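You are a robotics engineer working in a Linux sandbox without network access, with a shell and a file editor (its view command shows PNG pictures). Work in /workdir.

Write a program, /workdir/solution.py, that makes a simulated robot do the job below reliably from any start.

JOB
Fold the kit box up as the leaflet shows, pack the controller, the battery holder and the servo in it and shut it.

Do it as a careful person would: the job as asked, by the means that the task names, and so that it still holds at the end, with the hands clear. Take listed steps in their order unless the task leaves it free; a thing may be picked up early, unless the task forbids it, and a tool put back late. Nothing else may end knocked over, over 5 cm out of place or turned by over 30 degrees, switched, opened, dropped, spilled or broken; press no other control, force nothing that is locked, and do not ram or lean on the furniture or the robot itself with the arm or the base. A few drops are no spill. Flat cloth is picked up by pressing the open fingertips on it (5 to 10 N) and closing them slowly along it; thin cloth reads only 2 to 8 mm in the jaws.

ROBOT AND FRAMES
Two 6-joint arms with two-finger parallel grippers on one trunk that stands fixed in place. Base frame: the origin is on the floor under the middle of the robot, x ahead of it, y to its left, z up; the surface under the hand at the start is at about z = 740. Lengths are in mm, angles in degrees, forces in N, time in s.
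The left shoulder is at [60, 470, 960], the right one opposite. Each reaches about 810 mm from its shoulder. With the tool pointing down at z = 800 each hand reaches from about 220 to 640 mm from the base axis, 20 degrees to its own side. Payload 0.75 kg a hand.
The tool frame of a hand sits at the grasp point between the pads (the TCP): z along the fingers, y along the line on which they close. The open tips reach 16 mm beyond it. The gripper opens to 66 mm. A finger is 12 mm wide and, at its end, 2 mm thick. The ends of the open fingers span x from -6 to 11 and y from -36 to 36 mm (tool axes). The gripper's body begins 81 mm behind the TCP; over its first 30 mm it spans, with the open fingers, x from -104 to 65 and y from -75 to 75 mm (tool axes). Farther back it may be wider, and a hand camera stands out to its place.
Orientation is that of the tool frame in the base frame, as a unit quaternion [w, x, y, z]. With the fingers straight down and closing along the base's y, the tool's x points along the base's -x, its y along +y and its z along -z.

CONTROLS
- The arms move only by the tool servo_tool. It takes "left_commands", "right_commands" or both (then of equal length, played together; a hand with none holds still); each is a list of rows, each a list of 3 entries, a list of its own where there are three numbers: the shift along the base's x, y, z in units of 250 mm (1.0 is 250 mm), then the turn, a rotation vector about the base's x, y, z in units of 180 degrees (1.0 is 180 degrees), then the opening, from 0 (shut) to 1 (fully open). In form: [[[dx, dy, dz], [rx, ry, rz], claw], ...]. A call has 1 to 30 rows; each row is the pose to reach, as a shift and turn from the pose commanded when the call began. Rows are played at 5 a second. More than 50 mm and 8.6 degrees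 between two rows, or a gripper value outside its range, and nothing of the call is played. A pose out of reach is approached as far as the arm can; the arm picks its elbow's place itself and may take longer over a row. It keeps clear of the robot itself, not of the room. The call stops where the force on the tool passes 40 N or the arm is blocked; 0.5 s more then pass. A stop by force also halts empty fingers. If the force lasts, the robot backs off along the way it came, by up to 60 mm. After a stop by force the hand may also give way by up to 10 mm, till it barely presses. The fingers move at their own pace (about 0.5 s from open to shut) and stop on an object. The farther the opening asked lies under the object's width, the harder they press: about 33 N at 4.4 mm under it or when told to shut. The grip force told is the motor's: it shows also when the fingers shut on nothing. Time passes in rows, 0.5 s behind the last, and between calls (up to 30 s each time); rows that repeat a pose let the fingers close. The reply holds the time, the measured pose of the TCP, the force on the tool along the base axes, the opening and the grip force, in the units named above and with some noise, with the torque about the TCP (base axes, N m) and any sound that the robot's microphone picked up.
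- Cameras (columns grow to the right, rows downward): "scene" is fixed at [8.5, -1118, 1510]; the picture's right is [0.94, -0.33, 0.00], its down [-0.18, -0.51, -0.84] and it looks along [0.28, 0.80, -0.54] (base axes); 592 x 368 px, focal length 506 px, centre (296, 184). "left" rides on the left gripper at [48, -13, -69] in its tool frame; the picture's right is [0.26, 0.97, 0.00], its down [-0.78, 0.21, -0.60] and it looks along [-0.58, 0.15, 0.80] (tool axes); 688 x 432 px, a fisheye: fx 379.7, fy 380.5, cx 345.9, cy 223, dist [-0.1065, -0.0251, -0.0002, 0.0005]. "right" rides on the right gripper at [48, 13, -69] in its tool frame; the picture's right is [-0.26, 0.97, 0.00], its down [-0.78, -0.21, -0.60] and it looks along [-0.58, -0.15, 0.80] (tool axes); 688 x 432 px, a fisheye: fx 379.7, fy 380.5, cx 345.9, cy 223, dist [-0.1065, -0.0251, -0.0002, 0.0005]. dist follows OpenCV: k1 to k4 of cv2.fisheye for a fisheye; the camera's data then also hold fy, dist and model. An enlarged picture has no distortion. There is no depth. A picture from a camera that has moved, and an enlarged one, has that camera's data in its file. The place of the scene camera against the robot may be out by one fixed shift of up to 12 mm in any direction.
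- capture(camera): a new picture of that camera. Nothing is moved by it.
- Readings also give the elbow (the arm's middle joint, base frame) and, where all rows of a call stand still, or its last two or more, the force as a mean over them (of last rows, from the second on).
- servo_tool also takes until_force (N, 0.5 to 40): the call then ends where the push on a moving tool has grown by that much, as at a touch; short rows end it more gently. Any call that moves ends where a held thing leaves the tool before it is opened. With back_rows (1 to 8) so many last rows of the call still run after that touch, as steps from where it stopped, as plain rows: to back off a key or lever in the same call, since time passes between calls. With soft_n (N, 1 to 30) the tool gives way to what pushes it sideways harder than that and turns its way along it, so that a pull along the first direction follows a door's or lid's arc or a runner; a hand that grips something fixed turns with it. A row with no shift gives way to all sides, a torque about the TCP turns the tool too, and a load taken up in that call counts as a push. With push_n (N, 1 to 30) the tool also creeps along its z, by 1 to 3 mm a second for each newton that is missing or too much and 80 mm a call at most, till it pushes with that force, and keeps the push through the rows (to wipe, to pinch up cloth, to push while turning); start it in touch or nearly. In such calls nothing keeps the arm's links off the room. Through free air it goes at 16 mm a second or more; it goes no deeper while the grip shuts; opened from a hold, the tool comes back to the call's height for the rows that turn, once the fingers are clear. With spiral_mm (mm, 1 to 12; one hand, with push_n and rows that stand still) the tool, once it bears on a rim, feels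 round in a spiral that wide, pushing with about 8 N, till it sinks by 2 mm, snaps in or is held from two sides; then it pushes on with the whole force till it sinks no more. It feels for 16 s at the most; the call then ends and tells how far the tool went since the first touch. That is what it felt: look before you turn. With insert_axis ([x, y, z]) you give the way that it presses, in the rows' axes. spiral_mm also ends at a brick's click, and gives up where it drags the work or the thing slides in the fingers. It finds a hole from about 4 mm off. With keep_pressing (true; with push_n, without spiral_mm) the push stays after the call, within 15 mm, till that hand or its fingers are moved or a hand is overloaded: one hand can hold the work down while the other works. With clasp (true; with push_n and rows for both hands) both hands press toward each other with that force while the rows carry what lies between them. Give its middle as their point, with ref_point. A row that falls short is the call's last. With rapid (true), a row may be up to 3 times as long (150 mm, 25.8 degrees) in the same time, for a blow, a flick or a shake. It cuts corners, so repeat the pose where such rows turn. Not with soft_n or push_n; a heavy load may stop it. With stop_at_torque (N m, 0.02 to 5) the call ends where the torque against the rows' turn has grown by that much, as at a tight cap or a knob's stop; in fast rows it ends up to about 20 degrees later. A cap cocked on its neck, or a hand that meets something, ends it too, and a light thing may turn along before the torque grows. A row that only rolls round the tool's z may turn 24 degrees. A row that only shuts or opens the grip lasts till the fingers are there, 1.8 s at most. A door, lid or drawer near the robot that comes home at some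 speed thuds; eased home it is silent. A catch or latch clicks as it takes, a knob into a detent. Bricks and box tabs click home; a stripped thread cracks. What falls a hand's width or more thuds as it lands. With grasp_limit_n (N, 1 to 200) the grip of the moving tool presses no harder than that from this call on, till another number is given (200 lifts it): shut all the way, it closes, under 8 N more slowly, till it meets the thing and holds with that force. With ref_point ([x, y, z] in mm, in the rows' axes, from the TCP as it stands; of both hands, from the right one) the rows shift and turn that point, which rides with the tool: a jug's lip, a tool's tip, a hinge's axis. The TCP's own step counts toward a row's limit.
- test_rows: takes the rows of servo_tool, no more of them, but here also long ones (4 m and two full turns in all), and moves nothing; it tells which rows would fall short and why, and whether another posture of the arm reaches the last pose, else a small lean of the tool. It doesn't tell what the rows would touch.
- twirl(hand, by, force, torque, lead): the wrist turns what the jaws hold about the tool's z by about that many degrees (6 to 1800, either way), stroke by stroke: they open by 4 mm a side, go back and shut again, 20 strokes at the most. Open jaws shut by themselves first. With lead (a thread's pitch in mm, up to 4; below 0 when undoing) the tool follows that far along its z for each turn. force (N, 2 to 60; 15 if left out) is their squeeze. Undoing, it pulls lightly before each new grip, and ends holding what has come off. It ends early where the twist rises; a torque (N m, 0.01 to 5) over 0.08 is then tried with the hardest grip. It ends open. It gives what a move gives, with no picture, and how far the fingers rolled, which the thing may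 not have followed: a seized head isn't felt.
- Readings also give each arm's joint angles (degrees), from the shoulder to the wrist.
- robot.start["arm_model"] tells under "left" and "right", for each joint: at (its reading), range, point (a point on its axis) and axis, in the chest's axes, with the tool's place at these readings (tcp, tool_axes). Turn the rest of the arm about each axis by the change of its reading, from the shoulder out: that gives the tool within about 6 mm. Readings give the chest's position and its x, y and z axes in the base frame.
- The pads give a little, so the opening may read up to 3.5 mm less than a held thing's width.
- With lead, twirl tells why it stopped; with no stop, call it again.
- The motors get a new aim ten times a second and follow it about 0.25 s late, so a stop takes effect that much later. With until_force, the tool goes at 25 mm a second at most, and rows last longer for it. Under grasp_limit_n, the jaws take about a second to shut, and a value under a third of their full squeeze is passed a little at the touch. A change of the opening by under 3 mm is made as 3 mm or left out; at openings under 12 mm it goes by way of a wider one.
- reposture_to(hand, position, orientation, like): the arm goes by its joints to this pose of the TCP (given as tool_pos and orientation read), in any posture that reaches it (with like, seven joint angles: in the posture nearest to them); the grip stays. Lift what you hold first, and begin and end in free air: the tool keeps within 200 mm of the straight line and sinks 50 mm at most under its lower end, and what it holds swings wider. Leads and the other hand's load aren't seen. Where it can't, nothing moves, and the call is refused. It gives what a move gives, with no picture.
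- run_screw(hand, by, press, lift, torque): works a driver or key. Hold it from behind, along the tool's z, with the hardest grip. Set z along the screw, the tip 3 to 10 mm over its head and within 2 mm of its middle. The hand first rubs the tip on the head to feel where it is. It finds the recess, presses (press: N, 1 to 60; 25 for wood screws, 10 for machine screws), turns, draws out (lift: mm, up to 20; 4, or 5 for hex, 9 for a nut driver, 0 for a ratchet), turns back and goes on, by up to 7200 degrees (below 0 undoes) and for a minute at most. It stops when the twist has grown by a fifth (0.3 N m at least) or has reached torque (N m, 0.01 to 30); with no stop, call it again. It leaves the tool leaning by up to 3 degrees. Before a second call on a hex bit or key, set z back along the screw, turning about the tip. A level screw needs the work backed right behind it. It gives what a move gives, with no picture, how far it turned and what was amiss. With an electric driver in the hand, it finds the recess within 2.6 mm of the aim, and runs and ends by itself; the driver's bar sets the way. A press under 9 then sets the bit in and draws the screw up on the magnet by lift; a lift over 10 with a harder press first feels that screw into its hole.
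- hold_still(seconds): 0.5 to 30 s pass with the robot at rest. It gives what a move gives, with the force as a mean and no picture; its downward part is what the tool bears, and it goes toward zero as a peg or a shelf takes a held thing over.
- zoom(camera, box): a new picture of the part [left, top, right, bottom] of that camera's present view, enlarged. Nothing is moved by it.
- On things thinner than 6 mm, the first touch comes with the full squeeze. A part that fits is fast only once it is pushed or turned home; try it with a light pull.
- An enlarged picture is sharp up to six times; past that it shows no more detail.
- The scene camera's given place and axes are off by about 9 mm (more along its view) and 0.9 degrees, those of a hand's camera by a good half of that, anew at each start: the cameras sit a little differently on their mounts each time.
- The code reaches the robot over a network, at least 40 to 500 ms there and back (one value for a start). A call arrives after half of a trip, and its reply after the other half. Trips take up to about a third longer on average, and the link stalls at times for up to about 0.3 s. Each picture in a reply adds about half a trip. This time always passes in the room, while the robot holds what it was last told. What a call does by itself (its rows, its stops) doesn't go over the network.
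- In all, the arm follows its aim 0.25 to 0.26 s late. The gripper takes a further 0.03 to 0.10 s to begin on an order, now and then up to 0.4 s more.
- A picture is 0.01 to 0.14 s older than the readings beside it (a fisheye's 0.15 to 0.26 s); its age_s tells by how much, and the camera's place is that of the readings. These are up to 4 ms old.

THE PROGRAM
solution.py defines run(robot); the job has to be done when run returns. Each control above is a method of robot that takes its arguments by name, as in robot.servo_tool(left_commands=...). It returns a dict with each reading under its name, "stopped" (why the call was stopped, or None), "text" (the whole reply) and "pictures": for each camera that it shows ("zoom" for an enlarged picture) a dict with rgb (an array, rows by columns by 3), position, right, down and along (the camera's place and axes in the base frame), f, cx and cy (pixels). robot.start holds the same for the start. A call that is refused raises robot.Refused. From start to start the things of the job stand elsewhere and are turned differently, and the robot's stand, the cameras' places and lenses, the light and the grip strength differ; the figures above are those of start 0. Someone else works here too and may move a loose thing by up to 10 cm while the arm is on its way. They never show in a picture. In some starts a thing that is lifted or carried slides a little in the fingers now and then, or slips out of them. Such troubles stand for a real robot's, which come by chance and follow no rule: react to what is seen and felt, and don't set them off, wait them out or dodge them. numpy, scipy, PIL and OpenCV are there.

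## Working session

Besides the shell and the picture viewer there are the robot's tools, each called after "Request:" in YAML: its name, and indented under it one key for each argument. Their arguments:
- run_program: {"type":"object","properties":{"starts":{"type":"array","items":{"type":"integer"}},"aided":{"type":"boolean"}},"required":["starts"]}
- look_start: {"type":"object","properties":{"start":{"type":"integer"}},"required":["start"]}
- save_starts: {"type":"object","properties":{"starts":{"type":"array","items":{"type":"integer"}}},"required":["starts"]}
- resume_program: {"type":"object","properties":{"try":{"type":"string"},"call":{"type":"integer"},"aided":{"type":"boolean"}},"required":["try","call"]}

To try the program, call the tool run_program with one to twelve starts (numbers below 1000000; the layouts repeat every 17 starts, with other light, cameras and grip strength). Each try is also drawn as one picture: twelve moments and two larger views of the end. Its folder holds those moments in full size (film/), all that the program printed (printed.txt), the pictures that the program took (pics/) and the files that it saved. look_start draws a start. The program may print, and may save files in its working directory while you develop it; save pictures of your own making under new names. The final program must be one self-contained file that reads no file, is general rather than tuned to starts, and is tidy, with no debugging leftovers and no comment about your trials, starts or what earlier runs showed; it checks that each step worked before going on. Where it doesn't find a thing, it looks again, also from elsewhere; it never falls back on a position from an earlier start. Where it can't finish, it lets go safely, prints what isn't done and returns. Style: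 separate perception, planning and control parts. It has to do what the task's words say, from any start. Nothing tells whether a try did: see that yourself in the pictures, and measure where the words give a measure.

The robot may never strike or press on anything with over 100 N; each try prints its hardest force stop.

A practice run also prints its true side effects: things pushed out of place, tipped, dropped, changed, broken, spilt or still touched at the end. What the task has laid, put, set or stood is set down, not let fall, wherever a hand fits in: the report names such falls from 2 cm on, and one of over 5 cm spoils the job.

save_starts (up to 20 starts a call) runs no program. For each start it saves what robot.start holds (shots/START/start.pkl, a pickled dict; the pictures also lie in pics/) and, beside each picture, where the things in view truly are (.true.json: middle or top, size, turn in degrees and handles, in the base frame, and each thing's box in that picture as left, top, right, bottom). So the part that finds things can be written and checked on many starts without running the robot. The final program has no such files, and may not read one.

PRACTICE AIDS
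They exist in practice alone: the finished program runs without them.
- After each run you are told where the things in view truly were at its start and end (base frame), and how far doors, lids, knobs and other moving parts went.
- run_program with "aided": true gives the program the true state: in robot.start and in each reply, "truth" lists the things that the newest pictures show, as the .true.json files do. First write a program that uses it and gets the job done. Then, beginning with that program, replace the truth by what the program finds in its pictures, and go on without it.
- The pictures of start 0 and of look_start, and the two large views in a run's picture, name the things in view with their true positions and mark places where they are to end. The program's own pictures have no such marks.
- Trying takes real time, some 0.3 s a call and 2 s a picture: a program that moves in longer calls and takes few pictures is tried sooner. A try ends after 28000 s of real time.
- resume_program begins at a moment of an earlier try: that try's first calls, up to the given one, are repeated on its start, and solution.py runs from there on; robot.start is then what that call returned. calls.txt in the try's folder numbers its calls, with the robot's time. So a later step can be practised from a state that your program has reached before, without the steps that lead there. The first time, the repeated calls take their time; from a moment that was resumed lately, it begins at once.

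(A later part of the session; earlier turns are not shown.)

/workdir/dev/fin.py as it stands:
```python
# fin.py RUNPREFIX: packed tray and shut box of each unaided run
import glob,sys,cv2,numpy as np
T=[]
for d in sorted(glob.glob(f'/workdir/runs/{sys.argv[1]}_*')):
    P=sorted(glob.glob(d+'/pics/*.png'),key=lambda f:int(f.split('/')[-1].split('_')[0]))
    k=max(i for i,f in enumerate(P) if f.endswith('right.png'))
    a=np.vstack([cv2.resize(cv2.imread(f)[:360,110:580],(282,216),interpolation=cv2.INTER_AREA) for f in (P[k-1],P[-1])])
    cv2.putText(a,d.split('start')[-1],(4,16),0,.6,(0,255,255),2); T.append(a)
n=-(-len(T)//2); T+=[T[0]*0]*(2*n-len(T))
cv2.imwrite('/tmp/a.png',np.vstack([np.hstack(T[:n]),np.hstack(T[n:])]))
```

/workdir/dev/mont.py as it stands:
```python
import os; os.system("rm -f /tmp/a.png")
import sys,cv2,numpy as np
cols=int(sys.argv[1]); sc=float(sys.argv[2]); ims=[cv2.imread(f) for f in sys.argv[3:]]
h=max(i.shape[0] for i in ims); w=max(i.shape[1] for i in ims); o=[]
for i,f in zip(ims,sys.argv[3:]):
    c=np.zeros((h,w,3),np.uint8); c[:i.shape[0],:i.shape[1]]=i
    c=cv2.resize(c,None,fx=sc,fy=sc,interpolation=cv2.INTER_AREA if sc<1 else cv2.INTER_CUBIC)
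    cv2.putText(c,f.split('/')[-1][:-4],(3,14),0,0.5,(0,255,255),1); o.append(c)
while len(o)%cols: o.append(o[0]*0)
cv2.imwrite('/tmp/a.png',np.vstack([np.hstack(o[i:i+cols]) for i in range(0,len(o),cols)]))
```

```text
truly, at the start (base frame, mm): kit box middle [450.0, -150.0, 741.0], turned -172.0 degrees; controller middle [568.0, 126.0, 750.0], turned -56.0 degrees; kit box inside top [450.0, -152.0, 743.0], turned -172.0 degrees; battery holder middle [332.0, 142.0, 750.0], turned 161.0 degrees; servo middle [419.0, 123.0, 750.0], turned 102.0 degrees; kit box right side middle [334.0, -167.0, 741.0], turned to 0.0 degrees (shut 90.0, open 0.0); kit box right front ear middle [318.0, -55.0, 741.0], turned to -0.0 degrees (shut 90.0, open 0.0); kit box right back ear middle [350.0, -277.0, 741.0], turned to 0.0 degrees (shut 90.0, open 0.0); kit box front wall middle [434.0, -39.0, 741.0], turned to -0.0 degrees (shut 90.0, open 0.0); kit box back wall middle [466.0, -261.0, 741.0], turned to -0.0 degrees (shut 90.0, open 0.0); kit box wall top middle [429.0, -10.0, 741.0], turned to -0.0 degrees (shut 90.0, open 0.0); kit box inner wall middle [425.0, 18.0, 741.0], turned to -0.0 degrees (shut 90.0, open 0.0); kit box left side middle [566.0, -133.0, 741.0], turned to 0.0 degrees (shut 90.0, open 0.0); kit box left front ear middle [549.0, -22.0, 741.0], turned to -0.0 degrees (shut 90.0, open 0.0); kit box left back ear middle [581.0, -244.0, 741.0], turned to 0.0 degrees (shut 90.0, open 0.0); kit box right lid wing middle [376.0, -385.0, 741.0], turned to 0.0 degrees (shut 90.0, open 0.0)
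truly, at the end (base frame, mm): kit box wall top middle [390.0, 52.0, 793.0], turned to 88.9 degrees (shut 90.0, open 0.0); kit box lid flap middle [389.0, 44.0, 773.0], turned to 87.6 degrees (shut 90.0, open 0.0); kit box inner wall middle [389.0, 48.0, 768.0], turned to 90.3 degrees (shut 90.0, open 0.0); kit box front wall middle [390.0, 55.0, 767.0], turned to 89.4 degrees (shut 90.0, open 0.0); kit box lid middle [378.0, -38.0, 793.0], turned to 92.0 degrees (shut 90.0, open 0.0); kit box right lid wing middle [293.0, -23.0, 773.0], turned to 92.5 degrees (shut 90.0, open 0.0); kit box right side middle [288.0, -19.0, 767.0], turned to 89.3 degrees (shut 90.0, open 0.0); kit box left side middle [470.0, -43.0, 767.0], turned to 90.2 degrees (shut 90.0, open 0.0); kit box back wall middle [367.0, -118.0, 767.0], turned to 87.5 degrees (shut 90.0, open 0.0); leaflet middle [759.0, -44.0, 873.0], turned -97.0 degrees
truly, parts that move: kit box right side turns from 90 (shut) to 0 (open) degrees: 0 at the start, -0.2 to 148.1 on the way, 89.3 at the end; kit box right front ear turns from 90 (shut) to 0 (open) degrees: -0 at the start, -33.5 to 148.1 on the way, 89.6 at the end; kit box right back ear turns from 90 (shut) to 0 (open) degrees: 0 at the start, -33.4 to 152.5 on the way, 88.7 at the end; kit box front wall turns from 90 (shut) to 0 (open) degrees: -0 at the start, -0 to 90.5 on the way, 89.4 at the end; kit box back wall turns from 90 (shut) to 0 (open) degrees: -0 at the start, -0.9 to 87.5 on the way, 87.5 at the end; kit box wall top turns from 90 (shut) to 0 (open) degrees: -0 at the start, -0 to 96.7 on the way, 88.9 at the end; kit box inner wall turns from 90 (shut) to 0 (open) degrees: -0 at the start, -0 to 101.2 on the way, 90.3 at the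 end; kit box left side turns from 90 (shut) to 0 (open) degrees: 0 at the start, 0 to 156.8 on the way, 90.2 at the end
Could not pack the battery holder: the left hand has shut on 0 mm, not on 38 mm.
Could not pack the battery holder: stopped in row 6 (left hand): the held thing left the tool; the commanded pose is now the measured one.
Could not pack the battery holder: stopped in row 4 (left hand): the held thing left the tool; the commanded pose is now the measured one.
The box is folded, packed and shut.

start 1017: the program ran to its end; ended at 572 s after 235 calls; force stops 1, the hardest at 40 N; side effects: none; picture: runs/114_start1017/film.png
truly, at the start (base frame, mm): kit box middle [388.0, -5.0, 741.0], turned 162.0 degrees; controller middle [630.0, 164.0, 750.0], turned 20.0 degrees; kit box inside top [388.0, -6.0, 743.0], turned 162.0 degrees; battery holder middle [433.0, 233.0, 750.0], turned -120.0 degrees; servo middle [321.0, 323.0, 750.0], turned 115.0 degrees; kit box right side middle [277.0, 31.0, 741.0], turned to 0.0 degrees (shut 90.0, open 0.0); kit box inner wall middle [440.0, 157.0, 741.0], turned to -0.0 degrees (shut 90.0, open 0.0); kit box right back ear middle [243.0, -76.0, 741.0], turned to 0.0 degrees (shut 90.0, open 0.0); kit box right front ear middle [311.0, 138.0, 741.0], turned to -0.0 degrees (shut 90.0, open 0.0); kit box back wall middle [354.0, -112.0, 741.0], turned to -0.0 degrees (shut 90.0, open 0.0); kit box wall top middle [431.0, 130.0, 741.0], turned to -0.0 degrees (shut 90.0, open 0.0); kit box front wall middle [422.0, 102.0, 741.0], turned to -0.0 degrees (shut 90.0, open 0.0); kit box right lid wing middle [219.0, -184.0, 741.0], turned to 0.0 degrees (shut 90.0, open 0.0); kit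 box lid middle [321.0, -214.0, 741.0], turned to 0.0 degrees (shut 90.0, open 0.0); kit box left side middle [500.0, -40.0, 741.0], turned to 0.0 degrees (shut 90.0, open 0.0); kit box left back ear middle [466.0, -147.0, 741.0], turned to 0.0 degrees (shut 90.0, open 0.0)
truly, at the end (base frame, mm): kit box wall top middle [392.0, 52.0, 793.0], turned to 88.8 degrees (shut 90.0, open 0.0); kit box lid flap middle [391.0, 44.0, 771.0], turned to 87.0 degrees (shut 90.0, open 0.0); kit box inner wall middle [391.0, 48.0, 768.0], turned to 90.4 degrees (shut 90.0, open 0.0); kit box front wall middle [392.0, 55.0, 767.0], turned to 89.4 degrees (shut 90.0, open 0.0); kit box lid middle [380.0, -38.0, 792.0], turned to 92.7 degrees (shut 90.0, open 0.0); kit box right lid wing middle [295.0, -23.0, 772.0], turned to 92.6 degrees (shut 90.0, open 0.0); kit box right side middle [290.0, -19.0, 767.0], turned to 90.0 degrees (shut 90.0, open 0.0); kit box left lid wing middle [465.0, -46.0, 772.0], turned to 93.0 degrees (shut 90.0, open 0.0); kit box left side middle [471.0, -43.0, 767.0], turned to 91.3 degrees (shut 90.0, open 0.0); kit box back wall middle [369.0, -118.0, 767.0], turned to 87.6 degrees (shut 90.0, open 0.0); leaflet middle [700.0, -183.0, 873.0], turned -81.0 degrees
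truly, parts that move: kit box right side turns from 90 (shut) to 0 (open) degrees: 0 at the start, 0 to 151.3 on the way, 90 at the end; kit box inner wall turns from 90 (shut) to 0 (open) degrees: -0 at the start, -0 to 109 on the way, 90.4 at the end; kit box right back ear turns from 90 (shut) to 0 (open) degrees: 0 at the start, -46.2 to 157.8 on the way, 92 at the end; kit box right front ear turns from 90 (shut) to 0 (open) degrees: -0 at the start, -46.3 to 149.9 on the way, 89.6 at the end; kit box back wall turns from 90 (shut) to 0 (open) degrees: -0 at the start, -0.5 to 87.6 on the way, 87.6 at the end; kit box wall top turns from 90 (shut) to 0 (open) degrees: -0 at the start, -0 to 96.7 on the way, 88.8 at the end; kit box front wall turns from 90 (shut) to 0 (open) degrees: -0 at the start, -0.1 to 90.5 on the way, 89.4 at the end; kit box right lid wing turns from 90 (shut) to 0 (open) degrees: 0 at the start, 0 to 128.9 on the way, 92.6 at the end
Could not get the battery holder out of the way: the left hand has shut on 0 mm, not on 38 mm.
Could not raise the other side: stopped in row 15 (right hand): the force on the tool passed its limit at 40 N (the readings are from after the stop); the commanded pose is now the measured one.
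Could not pack the servo: stopped in row 5 (left hand): the held thing left the tool; the commanded pose is now the measured one.
The box is folded, packed and shut.

start 1018: the program ran to its end; ended at 560 s after 235 calls; force stops 1, the hardest at 51 N; side effects: none; picture: runs/114_start1018/film.png
truly, at the start (base frame, mm): kit box middle [326.0, -215.0, 741.0], turned -152.0 degrees; controller middle [482.0, 69.0, 750.0], turned -122.0 degrees; kit box inside top [327.0, -217.0, 743.0], turned -152.0 degrees; battery holder middle [319.0, 242.0, 750.0], turned -173.0 degrees; servo middle [372.0, 62.0, 750.0], turned -17.0 degrees; kit box front wall middle [273.0, -116.0, 741.0], turned to -0.0 degrees (shut 90.0, open 0.0); kit box wall top middle [259.0, -91.0, 741.0], turned to -0.0 degrees (shut 90.0, open 0.0); kit box left side middle [429.0, -160.0, 741.0], turned to 0.0 degrees (shut 90.0, open 0.0); kit box inner wall middle [246.0, -66.0, 741.0], turned to -0.0 degrees (shut 90.0, open 0.0); kit box left front ear middle [376.0, -61.0, 741.0], turned to -0.0 degrees (shut 90.0, open 0.0); kit box right side middle [223.0, -271.0, 741.0], turned to 0.0 degrees (shut 90.0, open 0.0); kit box right front ear middle [170.0, -171.0, 741.0], turned to -0.0 degrees (shut 90.0, open 0.0); kit box back wall middle [379.0, -314.0, 741.0], turned to -0.0 degrees (shut 90.0, open 0.0); kit box left back ear middle [482.0, -259.0, 741.0], turned to 0.0 degrees (shut 90.0, open 0.0); kit box right back ear middle [275.0, -369.0, 741.0], turned to 0.0 degrees (shut 90.0, open 0.0); kit box lid middle [429.0, -409.0, 741.0], turned to 0.0 degrees (shut 90.0, open 0.0)
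truly, at the end (base frame, mm): kit box wall top middle [384.0, 55.0, 793.0], turned to 87.3 degrees (shut 90.0, open 0.0); kit box lid flap middle [383.0, 47.0, 768.0], turned to 86.4 degrees (shut 90.0, open 0.0); kit box inner wall middle [384.0, 51.0, 768.0], turned to 91.9 degrees (shut 90.0, open 0.0); kit box front wall middle [384.0, 58.0, 767.0], turned to 89.4 degrees (shut 90.0, open 0.0); kit box lid middle [374.0, -35.0, 791.0], turned to 93.4 degrees (shut 90.0, open 0.0); kit box right lid wing middle [289.0, -23.0, 771.0], turned to 92.6 degrees (shut 90.0, open 0.0); kit box right side middle [284.0, -18.0, 767.0], turned to 90.0 degrees (shut 90.0, open 0.0); kit box left lid wing middle [460.0, -41.0, 771.0], turned to 92.9 degrees (shut 90.0, open 0.0); kit box left side middle [465.0, -38.0, 767.0], turned to 90.4 degrees (shut 90.0, open 0.0); kit box back wall middle [365.0, -115.0, 767.0], turned to 87.7 degrees (shut 90.0, open 0.0); leaflet middle [685.0, -209.0, 873.0], turned -79.0 degrees
truly, parts that move: kit box front wall turns from 90 (shut) to 0 (open) degrees: -0 at the start, -0.1 to 90.5 on the way, 89.4 at the end; kit box wall top turns from 90 (shut) to 0 (open) degrees: -0 at the start, -0 to 97.4 on the way, 87.3 at the end; kit box left side turns from 90 (shut) to 0 (open) degrees: 0 at the start, 0 to 157.3 on the way, 90.4 at the end; kit box inner wall turns from 90 (shut) to 0 (open) degrees: -0 at the start, -0 to 101.4 on the way, 91.9 at the end; kit box left front ear turns from 90 (shut) to 0 (open) degrees: -0 at the start, -65.9 to 145.9 on the way, 89.6 at the end; kit box right side turns from 90 (shut) to 0 (open) degrees: 0 at the start, 0 to 152.3 on the way, 90 at the end; kit box right front ear turns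 from 90 (shut) to 0 (open) degrees: -0 at the start, -49.8 to 145.9 on the way, 89.6 at the end; kit box back wall turns from 90 (shut) to 0 (open) degrees: -0 at the start, -0.5 to 87.7 on the way, 87.7 at the end
Could not raise one side: it has slipped out of the fingers.
Could not pack the controller: the left hand has shut on 0 mm, not on 50 mm.
The box is folded, packed and shut.

start 1019: the program ran to its end; ended at 562 s after 218 calls; force stops 2, the hardest at 40 N; side effects: none; picture: runs/114_start1019/film.png
truly, at the start (base frame, mm): kit box middle [343.0, -264.0, 741.0], turned 162.0 degrees; controller middle [502.0, -17.0, 750.0], turned -128.0 degrees; kit box inside top [342.0, -265.0, 743.0], turned 162.0 degrees; battery holder middle [334.0, 173.0, 750.0], turned 164.0 degrees; servo middle [388.0, 7.0, 750.0], turned -43.0 degrees; kit box inner wall middle [394.0, -102.0, 741.0], turned to -0.0 degrees (shut 90.0, open 0.0); kit box wall top middle [386.0, -129.0, 741.0], turned to -0.0 degrees (shut 90.0, open 0.0); kit box right front ear middle [265.0, -121.0, 741.0], turned to -0.0 degrees (shut 90.0, open 0.0); kit box front wall middle [377.0, -157.0, 741.0], turned to -0.0 degrees (shut 90.0, open 0.0); kit box right side middle [231.0, -228.0, 741.0], turned to 0.0 degrees (shut 90.0, open 0.0); kit box left side middle [454.0, -299.0, 741.0], turned to 0.0 degrees (shut 90.0, open 0.0); kit box back wall middle [309.0, -371.0, 741.0], turned to -0.0 degrees (shut 90.0, open 0.0); kit box left front ear middle [488.0, -192.0, 741.0], turned to -0.0 degrees (shut 90.0, open 0.0); kit box right back ear middle [197.0, -335.0, 741.0], turned to 0.0 degrees (shut 90.0, open 0.0); kit box left back ear middle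 [420.0, -406.0, 741.0], turned to 0.0 degrees (shut 90.0, open 0.0); kit box lid middle [276.0, -473.0, 741.0], turned to 0.0 degrees (shut 90.0, open 0.0)
truly, at the end (base frame, mm): kit box wall top middle [387.0, 56.0, 792.0], turned to 91.1 degrees (shut 90.0, open 0.0); kit box lid flap middle [386.0, 48.0, 769.0], turned to 86.4 degrees (shut 90.0, open 0.0); kit box inner wall middle [387.0, 53.0, 767.0], turned to 88.1 degrees (shut 90.0, open 0.0); kit box front wall middle [387.0, 60.0, 767.0], turned to 89.4 degrees (shut 90.0, open 0.0); kit box lid middle [376.0, -33.0, 791.0], turned to 93.3 degrees (shut 90.0, open 0.0); kit box right lid wing middle [291.0, -20.0, 771.0], turned to 92.5 degrees (shut 90.0, open 0.0); kit box right side middle [286.0, -15.0, 767.0], turned to 89.8 degrees (shut 90.0, open 0.0); kit box left side middle [467.0, -38.0, 767.0], turned to 91.0 degrees (shut 90.0, open 0.0); kit box back wall middle [366.0, -113.0, 767.0], turned to 87.6 degrees (shut 90.0, open 0.0); leaflet middle [701.0, -397.0, 873.0], turned -103.0 degrees
truly, parts that move: kit box inner wall turns from 90 (shut) to 0 (open) degrees: -0 at the start, -0 to 101.5 on the way, 88.1 at the end; kit box wall top turns from 90 (shut) to 0 (open) degrees: -0 at the start, -0 to 97.8 on the way, 91.1 at the end; kit box right front ear turns from 90 (shut) to 0 (open) degrees: -0 at the start, -48.6 to 93 on the way, 89.6 at the end; kit box front wall turns from 90 (shut) to 0 (open) degrees: -0 at the start, -0.1 to 90.4 on the way, 89.4 at the end; kit box right side turns from 90 (shut) to 0 (open) degrees: 0 at the start, -0.1 to 151.9 on the way, 89.8 at the end; kit box left side turns from 90 (shut) to 0 (open) degrees: 0 at the start, 0 to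 158 on the way, 91 at the end; kit box back wall turns from 90 (shut) to 0 (open) degrees: -0 at the start, -0.5 to 87.6 on the way, 87.6 at the end; kit box left front ear turns from 90 (shut) to 0 (open) degrees: -0 at the start, -68.8 to 150.3 on the way, 89.6 at the end
The box is folded, packed and shut.

start 1020: the program ran to its end; ended at 478 s after 215 calls; force stops 0; side effects: none; picture: runs/114_start1020/film.png
truly, at the start (base frame, mm): kit box middle [347.0, -101.0, 741.0], turned -146.0 degrees; controller middle [559.0, 183.0, 750.0], turned -108.0 degrees; kit box inside top [348.0, -102.0, 743.0], turned -146.0 degrees; battery holder middle [430.0, 149.0, 750.0], turned 51.0 degrees; servo middle [293.0, 199.0, 750.0], turned 78.0 degrees; kit box front wall middle [283.0, -8.0, 741.0], turned to -0.0 degrees (shut 90.0, open 0.0); kit box left side middle [443.0, -34.0, 741.0], turned to 0.0 degrees (shut 90.0, open 0.0); kit box left front ear middle [379.0, 58.0, 741.0], turned to -0.0 degrees (shut 90.0, open 0.0); kit box wall top middle [267.0, 16.0, 741.0], turned to -0.0 degrees (shut 90.0, open 0.0); kit box inner wall middle [251.0, 39.0, 741.0], turned to -0.0 degrees (shut 90.0, open 0.0); kit box right side middle [250.0, -167.0, 741.0], turned to 0.0 degrees (shut 90.0, open 0.0); kit box back wall middle [410.0, -193.0, 741.0], turned to -0.0 degrees (shut 90.0, open 0.0); kit box right front ear middle [187.0, -74.0, 741.0], turned to -0.0 degrees (shut 90.0, open 0.0); kit box left back ear middle [506.0, -127.0, 741.0], turned to 0.0 degrees (shut 90.0, open 0.0); kit box right back ear middle [314.0, -259.0, 741.0], turned to 0.0 degrees (shut 90.0, open 0.0); kit box lid middle [471.0, -281.0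, 741.0], turned to 0.0 degrees (shut 90.0, open 0.0)
truly, at the end (base frame, mm): kit box wall top middle [381.0, 58.0, 793.0], turned to 88.8 degrees (shut 90.0, open 0.0); kit box lid flap middle [380.0, 50.0, 771.0], turned to 87.2 degrees (shut 90.0, open 0.0); kit box inner wall middle [380.0, 55.0, 768.0], turned to 90.4 degrees (shut 90.0, open 0.0); kit box front wall middle [381.0, 62.0, 767.0], turned to 89.4 degrees (shut 90.0, open 0.0); kit box lid middle [371.0, -32.0, 792.0], turned to 92.5 degrees (shut 90.0, open 0.0); kit box right lid wing middle [285.0, -19.0, 773.0], turned to 92.5 degrees (shut 90.0, open 0.0); kit box right side middle [281.0, -14.0, 767.0], turned to 89.9 degrees (shut 90.0, open 0.0); kit box left side middle [462.0, -35.0, 767.0], turned to 91.0 degrees (shut 90.0, open 0.0); kit box back wall middle [362.0, -112.0, 767.0], turned to 87.5 degrees (shut 90.0, open 0.0); leaflet middle [735.0, -117.0, 873.0], turned -81.0 degrees
truly, parts that move: kit box front wall turns from 90 (shut) to 0 (open) degrees: -0 at the start, -0.1 to 90.5 on the way, 89.4 at the end; kit box left side turns from 90 (shut) to 0 (open) degrees: 0 at the start, 0 to 157.8 on the way, 91 at the end; kit box left front ear turns from 90 (shut) to 0 (open) degrees: -0 at the start, -68 to 149.8 on the way, 89.6 at the end; kit box wall top turns from 90 (shut) to 0 (open) degrees: -0 at the start, -0 to 97.6 on the way, 88.8 at the end; kit box inner wall turns from 90 (shut) to 0 (open) degrees: -0 at the start, -0 to 102.8 on the way, 90.4 at the end; kit box right side turns from 90 (shut) to 0 (open) degrees: 0 at the start, -0.1 to 153.3 on the way, 89.9 at the end; kit box back wall turns from 90 (shut) to 0 (open) degrees: -0 at the start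, -0.7 to 87.5 on the way, 87.5 at the end; kit box right front ear turns from 90 (shut) to 0 (open) degrees: -0 at the start, -53.5 to 146.4 on the way, 89.6 at the end
Could not get the servo out of the way: the left hand has shut on 0 mm, not on 40 mm.
The box is folded, packed and shut.

start 1021: the program ran to its end; ended at 509 s after 218 calls; force stops 1, the hardest at 40 N; side effects: none; picture: runs/114_start1021/film.png
truly, at the start (base frame, mm): kit box middle [337.0, -179.0, 741.0], turned 155.0 degrees; controller middle [532.0, 182.0, 750.0], turned 60.0 degrees; kit box inside top [336.0, -181.0, 743.0], turned 155.0 degrees; battery holder middle [333.0, 274.0, 750.0], turned -169.0 degrees; servo middle [388.0, 103.0, 750.0], turned 131.0 degrees; kit box right side middle [231.0, -129.0, 741.0], turned to 0.0 degrees (shut 90.0, open 0.0); kit box front wall middle [385.0, -78.0, 741.0], turned to -0.0 degrees (shut 90.0, open 0.0); kit box wall top middle [397.0, -51.0, 741.0], turned to -0.0 degrees (shut 90.0, open 0.0); kit box right front ear middle [279.0, -27.0, 741.0], turned to -0.0 degrees (shut 90.0, open 0.0); kit box back wall middle [289.0, -281.0, 741.0], turned to -0.0 degrees (shut 90.0, open 0.0); kit box left side middle [443.0, -229.0, 741.0], turned to 0.0 degrees (shut 90.0, open 0.0); kit box inner wall middle [409.0, -26.0, 741.0], turned to -0.0 degrees (shut 90.0, open 0.0); kit box right back ear middle [183.0, -230.0, 741.0], turned to 0.0 degrees (shut 90.0, open 0.0); kit box left front ear middle [490.0, -127.0, 741.0], turned to -0.0 degrees (shut 90.0, open 0.0); kit box left back ear middle [395.0, -330.0, 741.0], turned to 0.0 degrees (shut 90.0, open 0.0); kit box lid middle [243.0,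 -377.0, 741.0], turned to -0.0 degrees (shut 90.0, open 0.0)
truly, at the end (base frame, mm): kit box wall top middle [389.0, 52.0, 793.0], turned to 90.2 degrees (shut 90.0, open 0.0); kit box lid flap middle [388.0, 43.0, 775.0], turned to 88.1 degrees (shut 90.0, open 0.0); kit box front wall middle [389.0, 55.0, 767.0], turned to 89.4 degrees (shut 90.0, open 0.0); kit box lid middle [378.0, -38.0, 794.0], turned to 91.4 degrees (shut 90.0, open 0.0); kit box right lid wing middle [293.0, -25.0, 774.0], turned to 92.8 degrees (shut 90.0, open 0.0); kit box right side middle [288.0, -20.0, 767.0], turned to 90.3 degrees (shut 90.0, open 0.0); kit box left side middle [469.0, -42.0, 767.0], turned to 91.3 degrees (shut 90.0, open 0.0); kit box back wall middle [368.0, -118.0, 767.0], turned to 87.4 degrees (shut 90.0, open 0.0); leaflet middle [680.0, -261.0, 873.0], turned -90.0 degrees
truly, parts that move: kit box right side turns from 90 (shut) to 0 (open) degrees: 0 at the start, -0.1 to 152.6 on the way, 90.3 at the end; kit box front wall turns from 90 (shut) to 0 (open) degrees: -0 at the start, -0.1 to 90.5 on the way, 89.4 at the end; kit box wall top turns from 90 (shut) to 0 (open) degrees: -0 at the start, -0 to 97.7 on the way, 90.2 at the end; kit box right front ear turns from 90 (shut) to 0 (open) degrees: -0 at the start, -51 to 150.2 on the way, 89.6 at the end; kit box back wall turns from 90 (shut) to 0 (open) degrees: -0 at the start, -0.7 to 87.4 on the way, 87.4 at the end; kit box left side turns from 90 (shut) to 0 (open) degrees: 0 at the start, -0.3 to 158.4 on the way, 91.3 at the end; kit box inner wall turns from 90 (shut) to 0 (open) degrees: -0 at the start, -0 to 100.5 on the way, 89 at the end; kit box right back ear turns from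 90 (shut) to 0 (open) degrees: 0 at the start, -50.9 to 151.1 on the way, 87.8 at the end
Could not raise one side: it lies flat again.
Could not raise one side: it lies flat again.
The box is folded, packed and shut.
```

```bash
cd /workdir && python3 dev/fin.py 114 && python3 -c "
import cv2; a=cv2.imread('/tmp/a.png'); print(a.shape)"; grep -n hold_still runs/114_start1015/calls.txt | head -8 | cut -c1-80; grep -n hold_still runs/114_start1019/calls.txt | head -8| cut -c1-80; ls runs/114_start1015/pics | grep png | tr '\n' ' '; grep -c capture runs/114_start1015/calls.txt
```

```text
(864, 1692, 3)
38:38 72.0 s hold_still
54:54 112.8 s hold_still
60:60 130.2 s hold_still
65:65 146.4 s hold_still
73:73 167.9 s hold_still
78:78 184.2 s hold_still
139:139 340.4 s hold_still
191:191 441.2 s hold_still
59:59 138.0 s hold_still
75:75 182.7 s hold_still
81:81 202.0 s hold_still
86:86 220.0 s hold_still
94:94 244.0 s hold_still
99:99 262.0 s hold_still
162:162 439.6 s hold_still
214:214 555.0 s hold_still
000_left.png 000_right.png 000_scene.png 001_scene.png 003_left.png 004_right.png 007_left.png 008_right.png 010_left.png 011_right.png 014_left.png 016_left.png 023_left.png 025_left.png 032_left.png 034_right.png 041_right.png 045_right.png 051_right.png 054_right.png 059_right.png 064_right.png 068_right.png 073_right.png 081_right.png 088_right.png 090_right.png 098_left.png 104_left.png 117_left.png 125_left.png 138_right.png 141_right.png 142_right.png 144_right.png 146_left.png 151_right.png 156_right.png 161_right.png 167_right.png 170_right.png 177_right.png 181_left.png 183_left.png 189_left.png 191_left.png 193_left.png 199_left.png 201_left.png 203_left.png 208_left.png 210_left.png 216_right.png 233_left.png 234_left.png 52
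```

View /tmp/a.png

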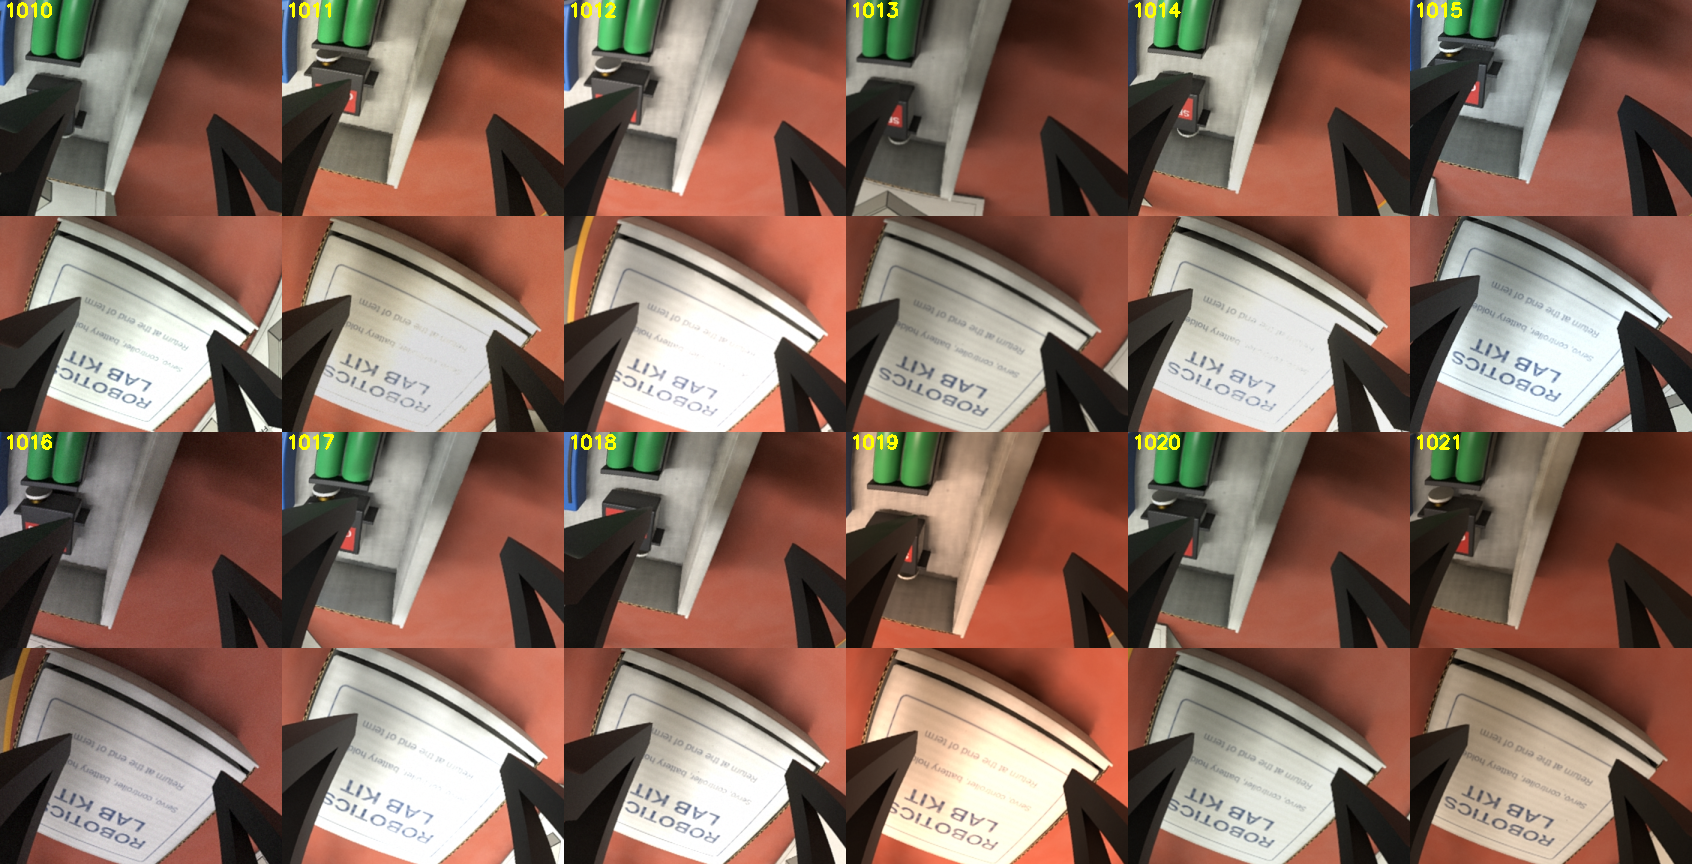

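```bash
cd /workdir && cmp solution.py /tmp/solution_114.py && cat dev/fin.py && ls runs/114_start1019/pics | grep png | sed -n 24,40p | tr '\n' ' '; python3 dev/mont.py 3 0.7 runs/114_start1015/pics/098_left.png runs/114_start1015/pics/104_left.png runs/114_start1015/pics/117_left.png
```

```text
# fin.py RUNPREFIX: packed tray and shut box of each unaided run
import glob,sys,cv2,numpy as np
T=[]
for d in sorted(glob.glob(f'/workdir/runs/{sys.argv[1]}_*')):
    P=sorted(glob.glob(d+'/pics/*.png'),key=lambda f:int(f.split('/')[-1].split('_')[0]))
    k=max(i for i,f in enumerate(P) if f.endswith('right.png'))
    a=np.vstack([cv2.resize(cv2.imread(f)[:360,110:580],(282,216),interpolation=cv2.INTER_AREA) for f in (P[k-1],P[-1])])
    cv2.putText(a,d.split('start')[-1],(4,16),0,.6,(0,255,255),2); T.append(a)
n=-(-len(T)//2); T+=[T[0]*0]*(2*n-len(T))
cv2.imwrite('/tmp/a.png',np.vstack([np.hstack(T[:n]),np.hstack(T[n:])]))
074_right.png 080_right.png 082_right.png 087_right.png 091_right.png 095_right.png 100_right.png 107_right.png 114_right.png 116_right.png 124_left.png 130_left.png 132_left.png 144_left.png 152_left.png 165_right.png 167_right.png 
```

View /tmp/a.png

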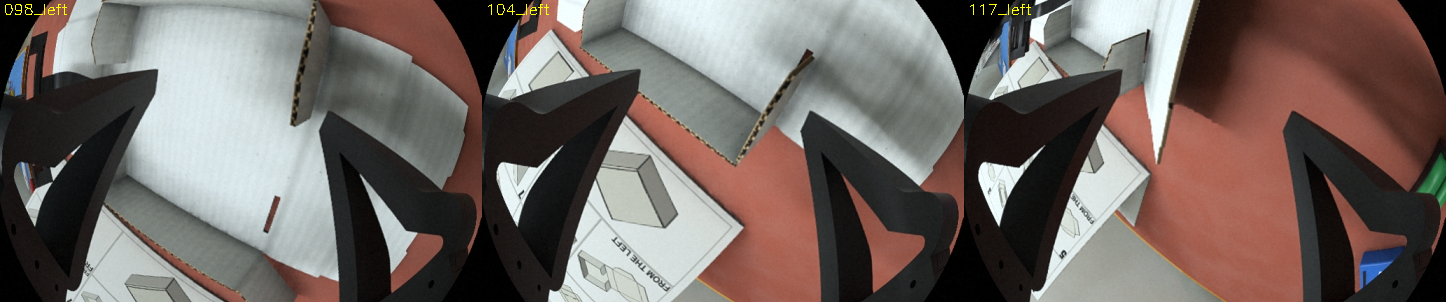

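```bash
cd /workdir && cmp solution.py /tmp/solution_114.py && echo same && wc -l solution.py && cat dev/fin.py && ls | head -30 && ls -d */*114* 2>/dev/null | head -20
```

```text
same
2118 solution.py
# fin.py RUNPREFIX: packed tray and shut box of each unaided run
import glob,sys,cv2,numpy as np
T=[]
for d in sorted(glob.glob(f'/workdir/runs/{sys.argv[1]}_*')):
    P=sorted(glob.glob(d+'/pics/*.png'),key=lambda f:int(f.split('/')[-1].split('_')[0]))
    k=max(i for i,f in enumerate(P) if f.endswith('right.png'))
    a=np.vstack([cv2.resize(cv2.imread(f)[:360,110:580],(282,216),interpolation=cv2.INTER_AREA) for f in (P[k-1],P[-1])])
    cv2.putText(a,d.split('start')[-1],(4,16),0,.6,(0,255,255),2); T.append(a)
n=-(-len(T)//2); T+=[T[0]*0]*(2*n-len(T))
cv2.imwrite('/tmp/a.png',np.vstack([np.hstack(T[:n]),np.hstack(T[n:])]))
dev
pics
runs
shots
show.py
solution.py
src
start0
runs/079_start114
runs/114_start1010
runs/114_start1011
runs/114_start1012
runs/114_start1013
runs/114_start1014
runs/114_start1015
runs/114_start1016
runs/114_start1017
runs/114_start1018
runs/114_start1019
runs/114_start1020
runs/114_start1021
shots/114
```

```bash
cd /workdir && cat > /tmp/fin2.py <<'E'
import glob,sys,cv2,numpy as np
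T=[]
for d in sorted(glob.glob('/workdir/runs/114_*')):
    P=sorted(glob.glob(d+'/pics/*.png'),key=lambda f:int(f.split('/')[-1].split('_')[0]))
    k=max(i for i,f in enumerate(P) if f.endswith('right.png'))
    print(d.split('/')[-1],[f.split('/')[-1][:-4] for f in P[k-14:k+2]])
E
python3 /tmp/fin2.py; ls runs/114_start1010; tail -30 runs/114_start1010/printed.txt
```

```text
114_start1010 ['163_right', '168_right', '171_right', '178_right', '182_left', '184_left', '190_left', '192_left', '194_left', '200_left', '202_left', '204_left', '210_left', '212_left', '217_right', '235_left']
114_start1011 ['192_right', '197_right', '200_right', '208_right', '213_left', '215_left', '220_left', '222_left', '224_left', '230_left', '232_left', '234_left', '240_left', '242_left', '247_right', '265_left']
114_start1012 ['172_right', '174_right', '178_right', '186_right', '190_left', '192_left', '198_left', '200_left', '202_left', '208_left', '210_left', '212_left', '217_left', '219_left', '225_right', '242_left']
114_start1013 ['171_right', '177_right', '180_right', '188_right', '192_left', '194_left', '200_left', '202_left', '204_left', '210_left', '212_left', '214_left', '219_left', '222_left', '227_right', '244_left']
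114_start1014 ['205_left', '211_left', '212_right', '215_left', '217_left', '219_left', '224_left', '226_left', '229_left', '234_left', '236_left', '238_left', '244_left', '246_left', '251_right', '268_left']
114_start1015 ['161_right', '167_right', '170_right', '177_right', '181_left', '183_left', '189_left', '191_left', '193_left', '199_left', '201_left', '203_left', '208_left', '210_left', '216_right', '233_left']
114_start1016 ['218_right', '221_left', '223_left', '225_left', '232_left', '233_right', '236_left', '238_left', '240_left', '245_left', '247_left', '249_left', '255_left', '257_left', '262_right', '280_left']
114_start1017 ['212_left', '218_left', '220_left', '222_left', '227_left', '230_left', '232_left', '239_left', '240_right', '242_left', '244_left', '247_left', '252_left', '254_left', '259_right', '277_left']
114_start1018 ['210_right', '212_left', '217_left', '220_left', '222_left', '227_left', '229_left', '235_left', '237_left', '242_left', '244_left', '246_left', '252_left', '254_left', '259_right', '277_left']
114_start1019 ['187_right', '192_right', '195_right', '203_right', '207_left', '209_left', '215_left', '217_left', '219_left', '224_left', '227_left', '229_left', '234_left', '236_left', '242_right', '259_left']
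114_start1020 ['181_right', '187_right', '190_right', '197_right', '202_left', '204_left', '209_left', '212_left', '214_left', '219_left', '221_left', '223_left', '229_left', '231_left', '236_right', '254_left']
114_start1021 ['185_right', '190_right', '193_right', '200_right', '204_left', '206_left', '212_left', '214_left', '216_left', '221_left', '223_left', '226_left', '231_left', '233_left', '238_right', '256_left']
calls.txt
film
film.png
pics
printed.txt
solution.py
The box is folded, packed and shut.
```

```bash
cd /workdir && grep -n "def pack" -A45 solution.py | head -120
```

```text
1761:    def pack(self, name):
1762-        """The tray is brought near the part, but leaves room for the fingers round it."""
1763-        def targets():
1764-            spot = self.tracker.box.apply([*PACKING[name], 0])
1765-            return [(*spot[:2], self.tracker.place[2] + turned, CARD) for turned in (0, 180)]
1766-
1767-        self.search(lambda: name in self.parts)
1768-        x, y, yaw = PACKING_PLACE
1769-        if self.parts[name][1] > self.tracker.place[1] + HALF_DEPTH:
1770-            y = np.clip(self.parts[name][1] - 175, y - 70, y)
1771-        place = station((x, y, yaw), self.tracker.angles, self.room)
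1772-        if apart(place, self.tracker.place) > 30:
1773-            self.carry_box("left", lifted(self.hold_front(), 2), place)
1774-        self.release_front()
1775-        self.go(75, left=view_towards((0, 20, 0), -45, 110), right=self.rest("right"))
1776-        self.jostled()
1777-        require(self.look("left"), "the box does not show")
1778-        self.move_part("left", name, targets, 72, 12)
1779-
1780-    # The tray
1781-
1782-    def raise_sides(self, count):
1783-        """Raises the side that is easier to get at, until so many stand."""
1784-        angles = self.tracker.angles
1785-        lying = [s for s in ACROSS if angles[side_name(s)] < 78]
1786-        if len(lying) > 2 - count:
1787-            s = min(lying, key=lambda s: self.plan_pinch(s)[0] - 1000 * (angles[side_name(s)] > 9))
1788-            if angles[side_name(s)] <= 9:
1789-                if len(lying) == 1:
1790-                    self.return_to_station(8 if self.elbow_room else 32)
1791-                try:
1792-                    self.start_side(s)
1793-                except OutOfReach:
1794-                    self.elbow_room -= 8 * s
1795-                    raise
1796-            self.return_to_station()
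1797-            self.fold_side(s)
1798-
1799-    def folding_place(self):
1800-        """Clear of the leaflet, and shifted to make room if the hand could not reach a side."""
1801-        flat = self.tracker.angles["far side"] < 60
1802-        fingers = [(152, -50, 3)] if flat else [(134, v, 19) for v in (-115, 115)]
1803-        return station(np.add(FOLDING_PLACE, [self.elbow_room, 0, 0]), self.tracker.angles, self.room, fingers)
1804-
1805-    def plan_pinch(self, s):
1806-        """Cost, yaw and lean of the right hand for pinching a back ear here and tipping it up at the folding place."""
```

```bash
cd /workdir && cat > /tmp/fin2.py <<'E'
import glob,sys,cv2,numpy as np
T=[]
for d in sorted(glob.glob('/workdir/runs/114_*')):
    P=sorted(glob.glob(d+'/pics/*.png'),key=lambda f:int(f.split('/')[-1].split('_')[0]))
    k=max(i for i,f in enumerate(P) if f.endswith('right.png'))
    ref=cv2.resize(cv2.imread(P[k-1]),(86,54),interpolation=cv2.INTER_AREA).astype(float)
    S=[]
    for f in P[max(0,k-32):k]:
        a=cv2.imread(f)
        if not f.endswith('left.png'): continue
        S.append((np.abs(cv2.resize(a,(86,54),interpolation=cv2.INTER_AREA)-ref).mean(),f))
    same=[f for s,f in S if s<11]
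    print(d[-4:],[(f.split('/')[-1][:3],round(s)) for s,f in S if s<18])
    a=cv2.resize(cv2.imread(same[0])[:360,110:580],(376,288),interpolation=cv2.INTER_AREA)
    cv2.putText(a,d[-4:]+' '+same[0].split('/')[-1][:3],(4,16),0,.6,(0,255,255),2); T.append(a)
cv2.imwrite('/tmp/first_part.png',np.vstack([np.hstack(T[i:i+4]) for i in (0,4,8)]))
E
python3 /tmp/fin2.py
```

```text
1010 [('212', 0)]
1011 [('242', 0)]
1012 [('219', 0)]
1013 [('222', 0)]
1014 [('246', 0)]
1015 [('210', 0)]
1016 [('257', 0)]
1017 [('254', 0)]
1018 [('254', 0)]
1019 [('236', 0)]
1020 [('231', 0)]
1021 [('233', 0)]
```

```bash
cd /workdir && grep -n "^PACKING" -A3 solution.py; grep -n "def move_part" -A62 solution.py; grep -n "self.pack" -B4 -A4 solution.py; sed -n 178,214p runs/114_start1010/calls.txt | cut -c1-140
```

```text
1346:PACKING = {"controller": (0, -41), "battery holder": (-33, 27), "servo": (44, 27)}
1347-PARKING_Y = 262.0
1348-GRIP_CHOICES = [((yaw, pitch, roll), (pitch / 20) ** 2 + (roll / 5) ** 2)
1349-                for yaw in (0, 180) for pitch in (0, 12, -12, 24, -24, 35, -35) for roll in (0, 5, -5, 10, -10)]
1717:    def move_part(self, hand, name, targets, height, tolerance):
1718-        """A hand carries a part, with the fingertips at a height, to the one of targets() that
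1719-        suits it best, sets it down and sees that it lies there. A tumbled part cannot be told
1720-        from a black neighbour, so it is enough that the fingers have held it all the way."""
1721-        self.go(100, BASE, **{OTHER[hand]: ASIDE[OTHER[hand]]})
1722-        for _ in range(ATTEMPTS):
1723-            expected, part = self.parts[name], self.postures[name]
1724-            grip = part_grip(part, *self.plan_grip(hand, name)[1])
1725-            place = self.view_part(hand, name, expected, grip)
1726-            if apart(place, expected) < 25 and part == self.postures[name]:
1727-                break
1728-        target = min(targets(), key=lambda spot: self.strain(hand, [grip], on_table(spot)))
1729-        held = self.grip(hand, close_on(grip, 50), part.width, on_table(place), PART_SQUEEZE)
1730-        del self.parts[name]
1731-        try:
1732-            self.set_down(hand, part, lifted(held, -part.propped), target, height + part.propped)
1733-            self.parts[name] = np.array(target[:3])
1734-            lies = target if part in TUMBLED[name] else self.view_part(hand, name, target, grip)
1735-        except Failed:
1736-            self.dropped.add(name)
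1737-            if abs(self.arms[hand].width - part.width) < 4.5:
1738-                self.set_down(hand, part, held, place, height)
1739-            raise
1740-        require(apart(lies, target) < tolerance, "it lies askew")
1741-
1742-    def set_down(self, hand, part, held, place, height):
1743-        self.go(height, on_table(place), **{hand: lifted(held, 10)})
1744-        require(self.arms[hand].width > part.width - 8, "it has slipped out of the fingers")
1745-        down = dwell(held._replace(speed=SLOW, push=-2 * UP), 0.8)
1746-        self.do(on_table(place), PART_SQUEEZE, **{hand: down + let_go(held, part.width + 10, 25)})
1747-
1748-    def clear_away(self, name):
1749-        """Moves a part that lies where the box is to be folded. If it is too far for the left hand,
1750-        the right one passes it on."""
1751-        def targets(hand):
1752-            place, others = self.parts[name], [self.parts[other] for other in PARTS if other != name]
1753-            return [(*parking_spot(hand, place, others, self.room), place[2] + turned) for turned in range(-135, 136, 45)]
1754-
1755-        self.search(lambda: len(self.parts) == len(PARTS) and self.room.has_shown(SEARCH_POINTS[:2]))
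1756-        if self.plan_grip("left", name)[0] > self.plan_grip("right", name)[0] + 12:
1757-            self.move_part("right", name, partial(targets, "right"), 44, 25)
1758-        if self.parts[name][1] < PARKING_Y - 20:
1759-            self.move_part("left", name, partial(targets, "left"), 44, 25)
1760-
1761-    def pack(self, name):
1762-        """The tray is brought near the part, but leaves room for the fingers round it."""
1763-        def targets():
1764-            spot = self.tracker.box.apply([*PACKING[name], 0])
1765-            return [(*spot[:2], self.tracker.place[2] + turned, CARD) for turned in (0, 180)]
1766-
1767-        self.search(lambda: name in self.parts)
1768-        x, y, yaw = PACKING_PLACE
1769-        if self.parts[name][1] > self.tracker.place[1] + HALF_DEPTH:
1770-            y = np.clip(self.parts[name][1] - 175, y - 70, y)
1771-        place = station((x, y, yaw), self.tracker.angles, self.room)
1772-        if apart(place, self.tracker.place) > 30:
1773-            self.carry_box("left", lifted(self.hold_front(), 2), place)
1774-        self.release_front()
1775-        self.go(75, left=view_towards((0, 20, 0), -45, 110), right=self.rest("right"))
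1776-        self.jostled()
1777-        require(self.look("left"), "the box does not show")
1778-        self.move_part("left", name, targets, 72, 12)
1779-
1624-                *[(f"fold in the {ear_name(s, end)}", partial(self.fold_ear, s, end)) for end in (-1, 1) for s in (-1, 1)],
1625-                ("roll in the front wall", self.fold_front),
1626-                ("see that the back ears are still in", self.check_back_ears),
1627-                *[(f"fold up the {tab}", partial(self.fold_tab, tab)) for tab in TAB_PLACES],
1628:                *[(f"pack the {name}", partial(self.pack, name)) for name in PACKING],
1629-                ("shut the lid", self.shut_lid)]
1630-
1631-    def attempt(self, title, step):
1632-        for _ in range(ATTEMPTS):
178 446.9 s servo_tool
179 447.1 s capture
180 449.9 s servo_tool
181 453.1 s servo_tool
182 454.8 s servo_tool
183 457.2 s servo_tool
184 458.7 s servo_tool
185 461.0 s servo_tool
186 462.8 s servo_tool
187 464.7 s servo_tool
188 466.6 s servo_tool
189 468.2 s servo_tool
190 470.3 s servo_tool
191 472.0 s servo_tool
192 480.8 s hold_still
193 482.3 s servo_tool
194 485.9 s servo_tool
195 486.1 s capture
196 486.5 s capture
```

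```bash
cd /workdir && cat > /tmp/fin2.py <<'E'
import glob,cv2,numpy as np
T=[]
for d in sorted(glob.glob('/workdir/runs/114_*')):
    P=sorted(glob.glob(d+'/pics/*.png'),key=lambda f:int(f.split('/')[-1].split('_')[0]))
    k=max(i for i,f in enumerate(P) if f.endswith('right.png'))
    a=cv2.resize(cv2.imread(P[k]),(459,288),interpolation=cv2.INTER_AREA)
    cv2.putText(a,d[-4:]+' '+P[k].split('/')[-1][:3],(4,16),0,.6,(0,255,255),2); T.append(a)
cv2.imwrite('/tmp/before_lid.png',np.vstack([np.hstack(T[i:i+3]) for i in (0,3,6,9)]))
T=[]
for d in sorted(glob.glob('/workdir/runs/114_*')):
    P=sorted(glob.glob(d+'/pics/*.png'),key=lambda f:int(f.split('/')[-1].split('_')[0]))
    k=max(i for i,f in enumerate(P) if f.endswith('right.png'))
    a=cv2.resize(cv2.imread(P[k-4]),(459,288),interpolation=cv2.INTER_AREA)
    cv2.putText(a,d[-4:]+' '+P[k-4].split('/')[-1][:3],(4,16),0,.6,(0,255,255),2); T.append(a)
cv2.imwrite('/tmp/before_servo.png',np.vstack([np.hstack(T[i:i+3]) for i in (0,3,6,9)]))
E
python3 /tmp/fin2.py
```

```text
(no output)
```

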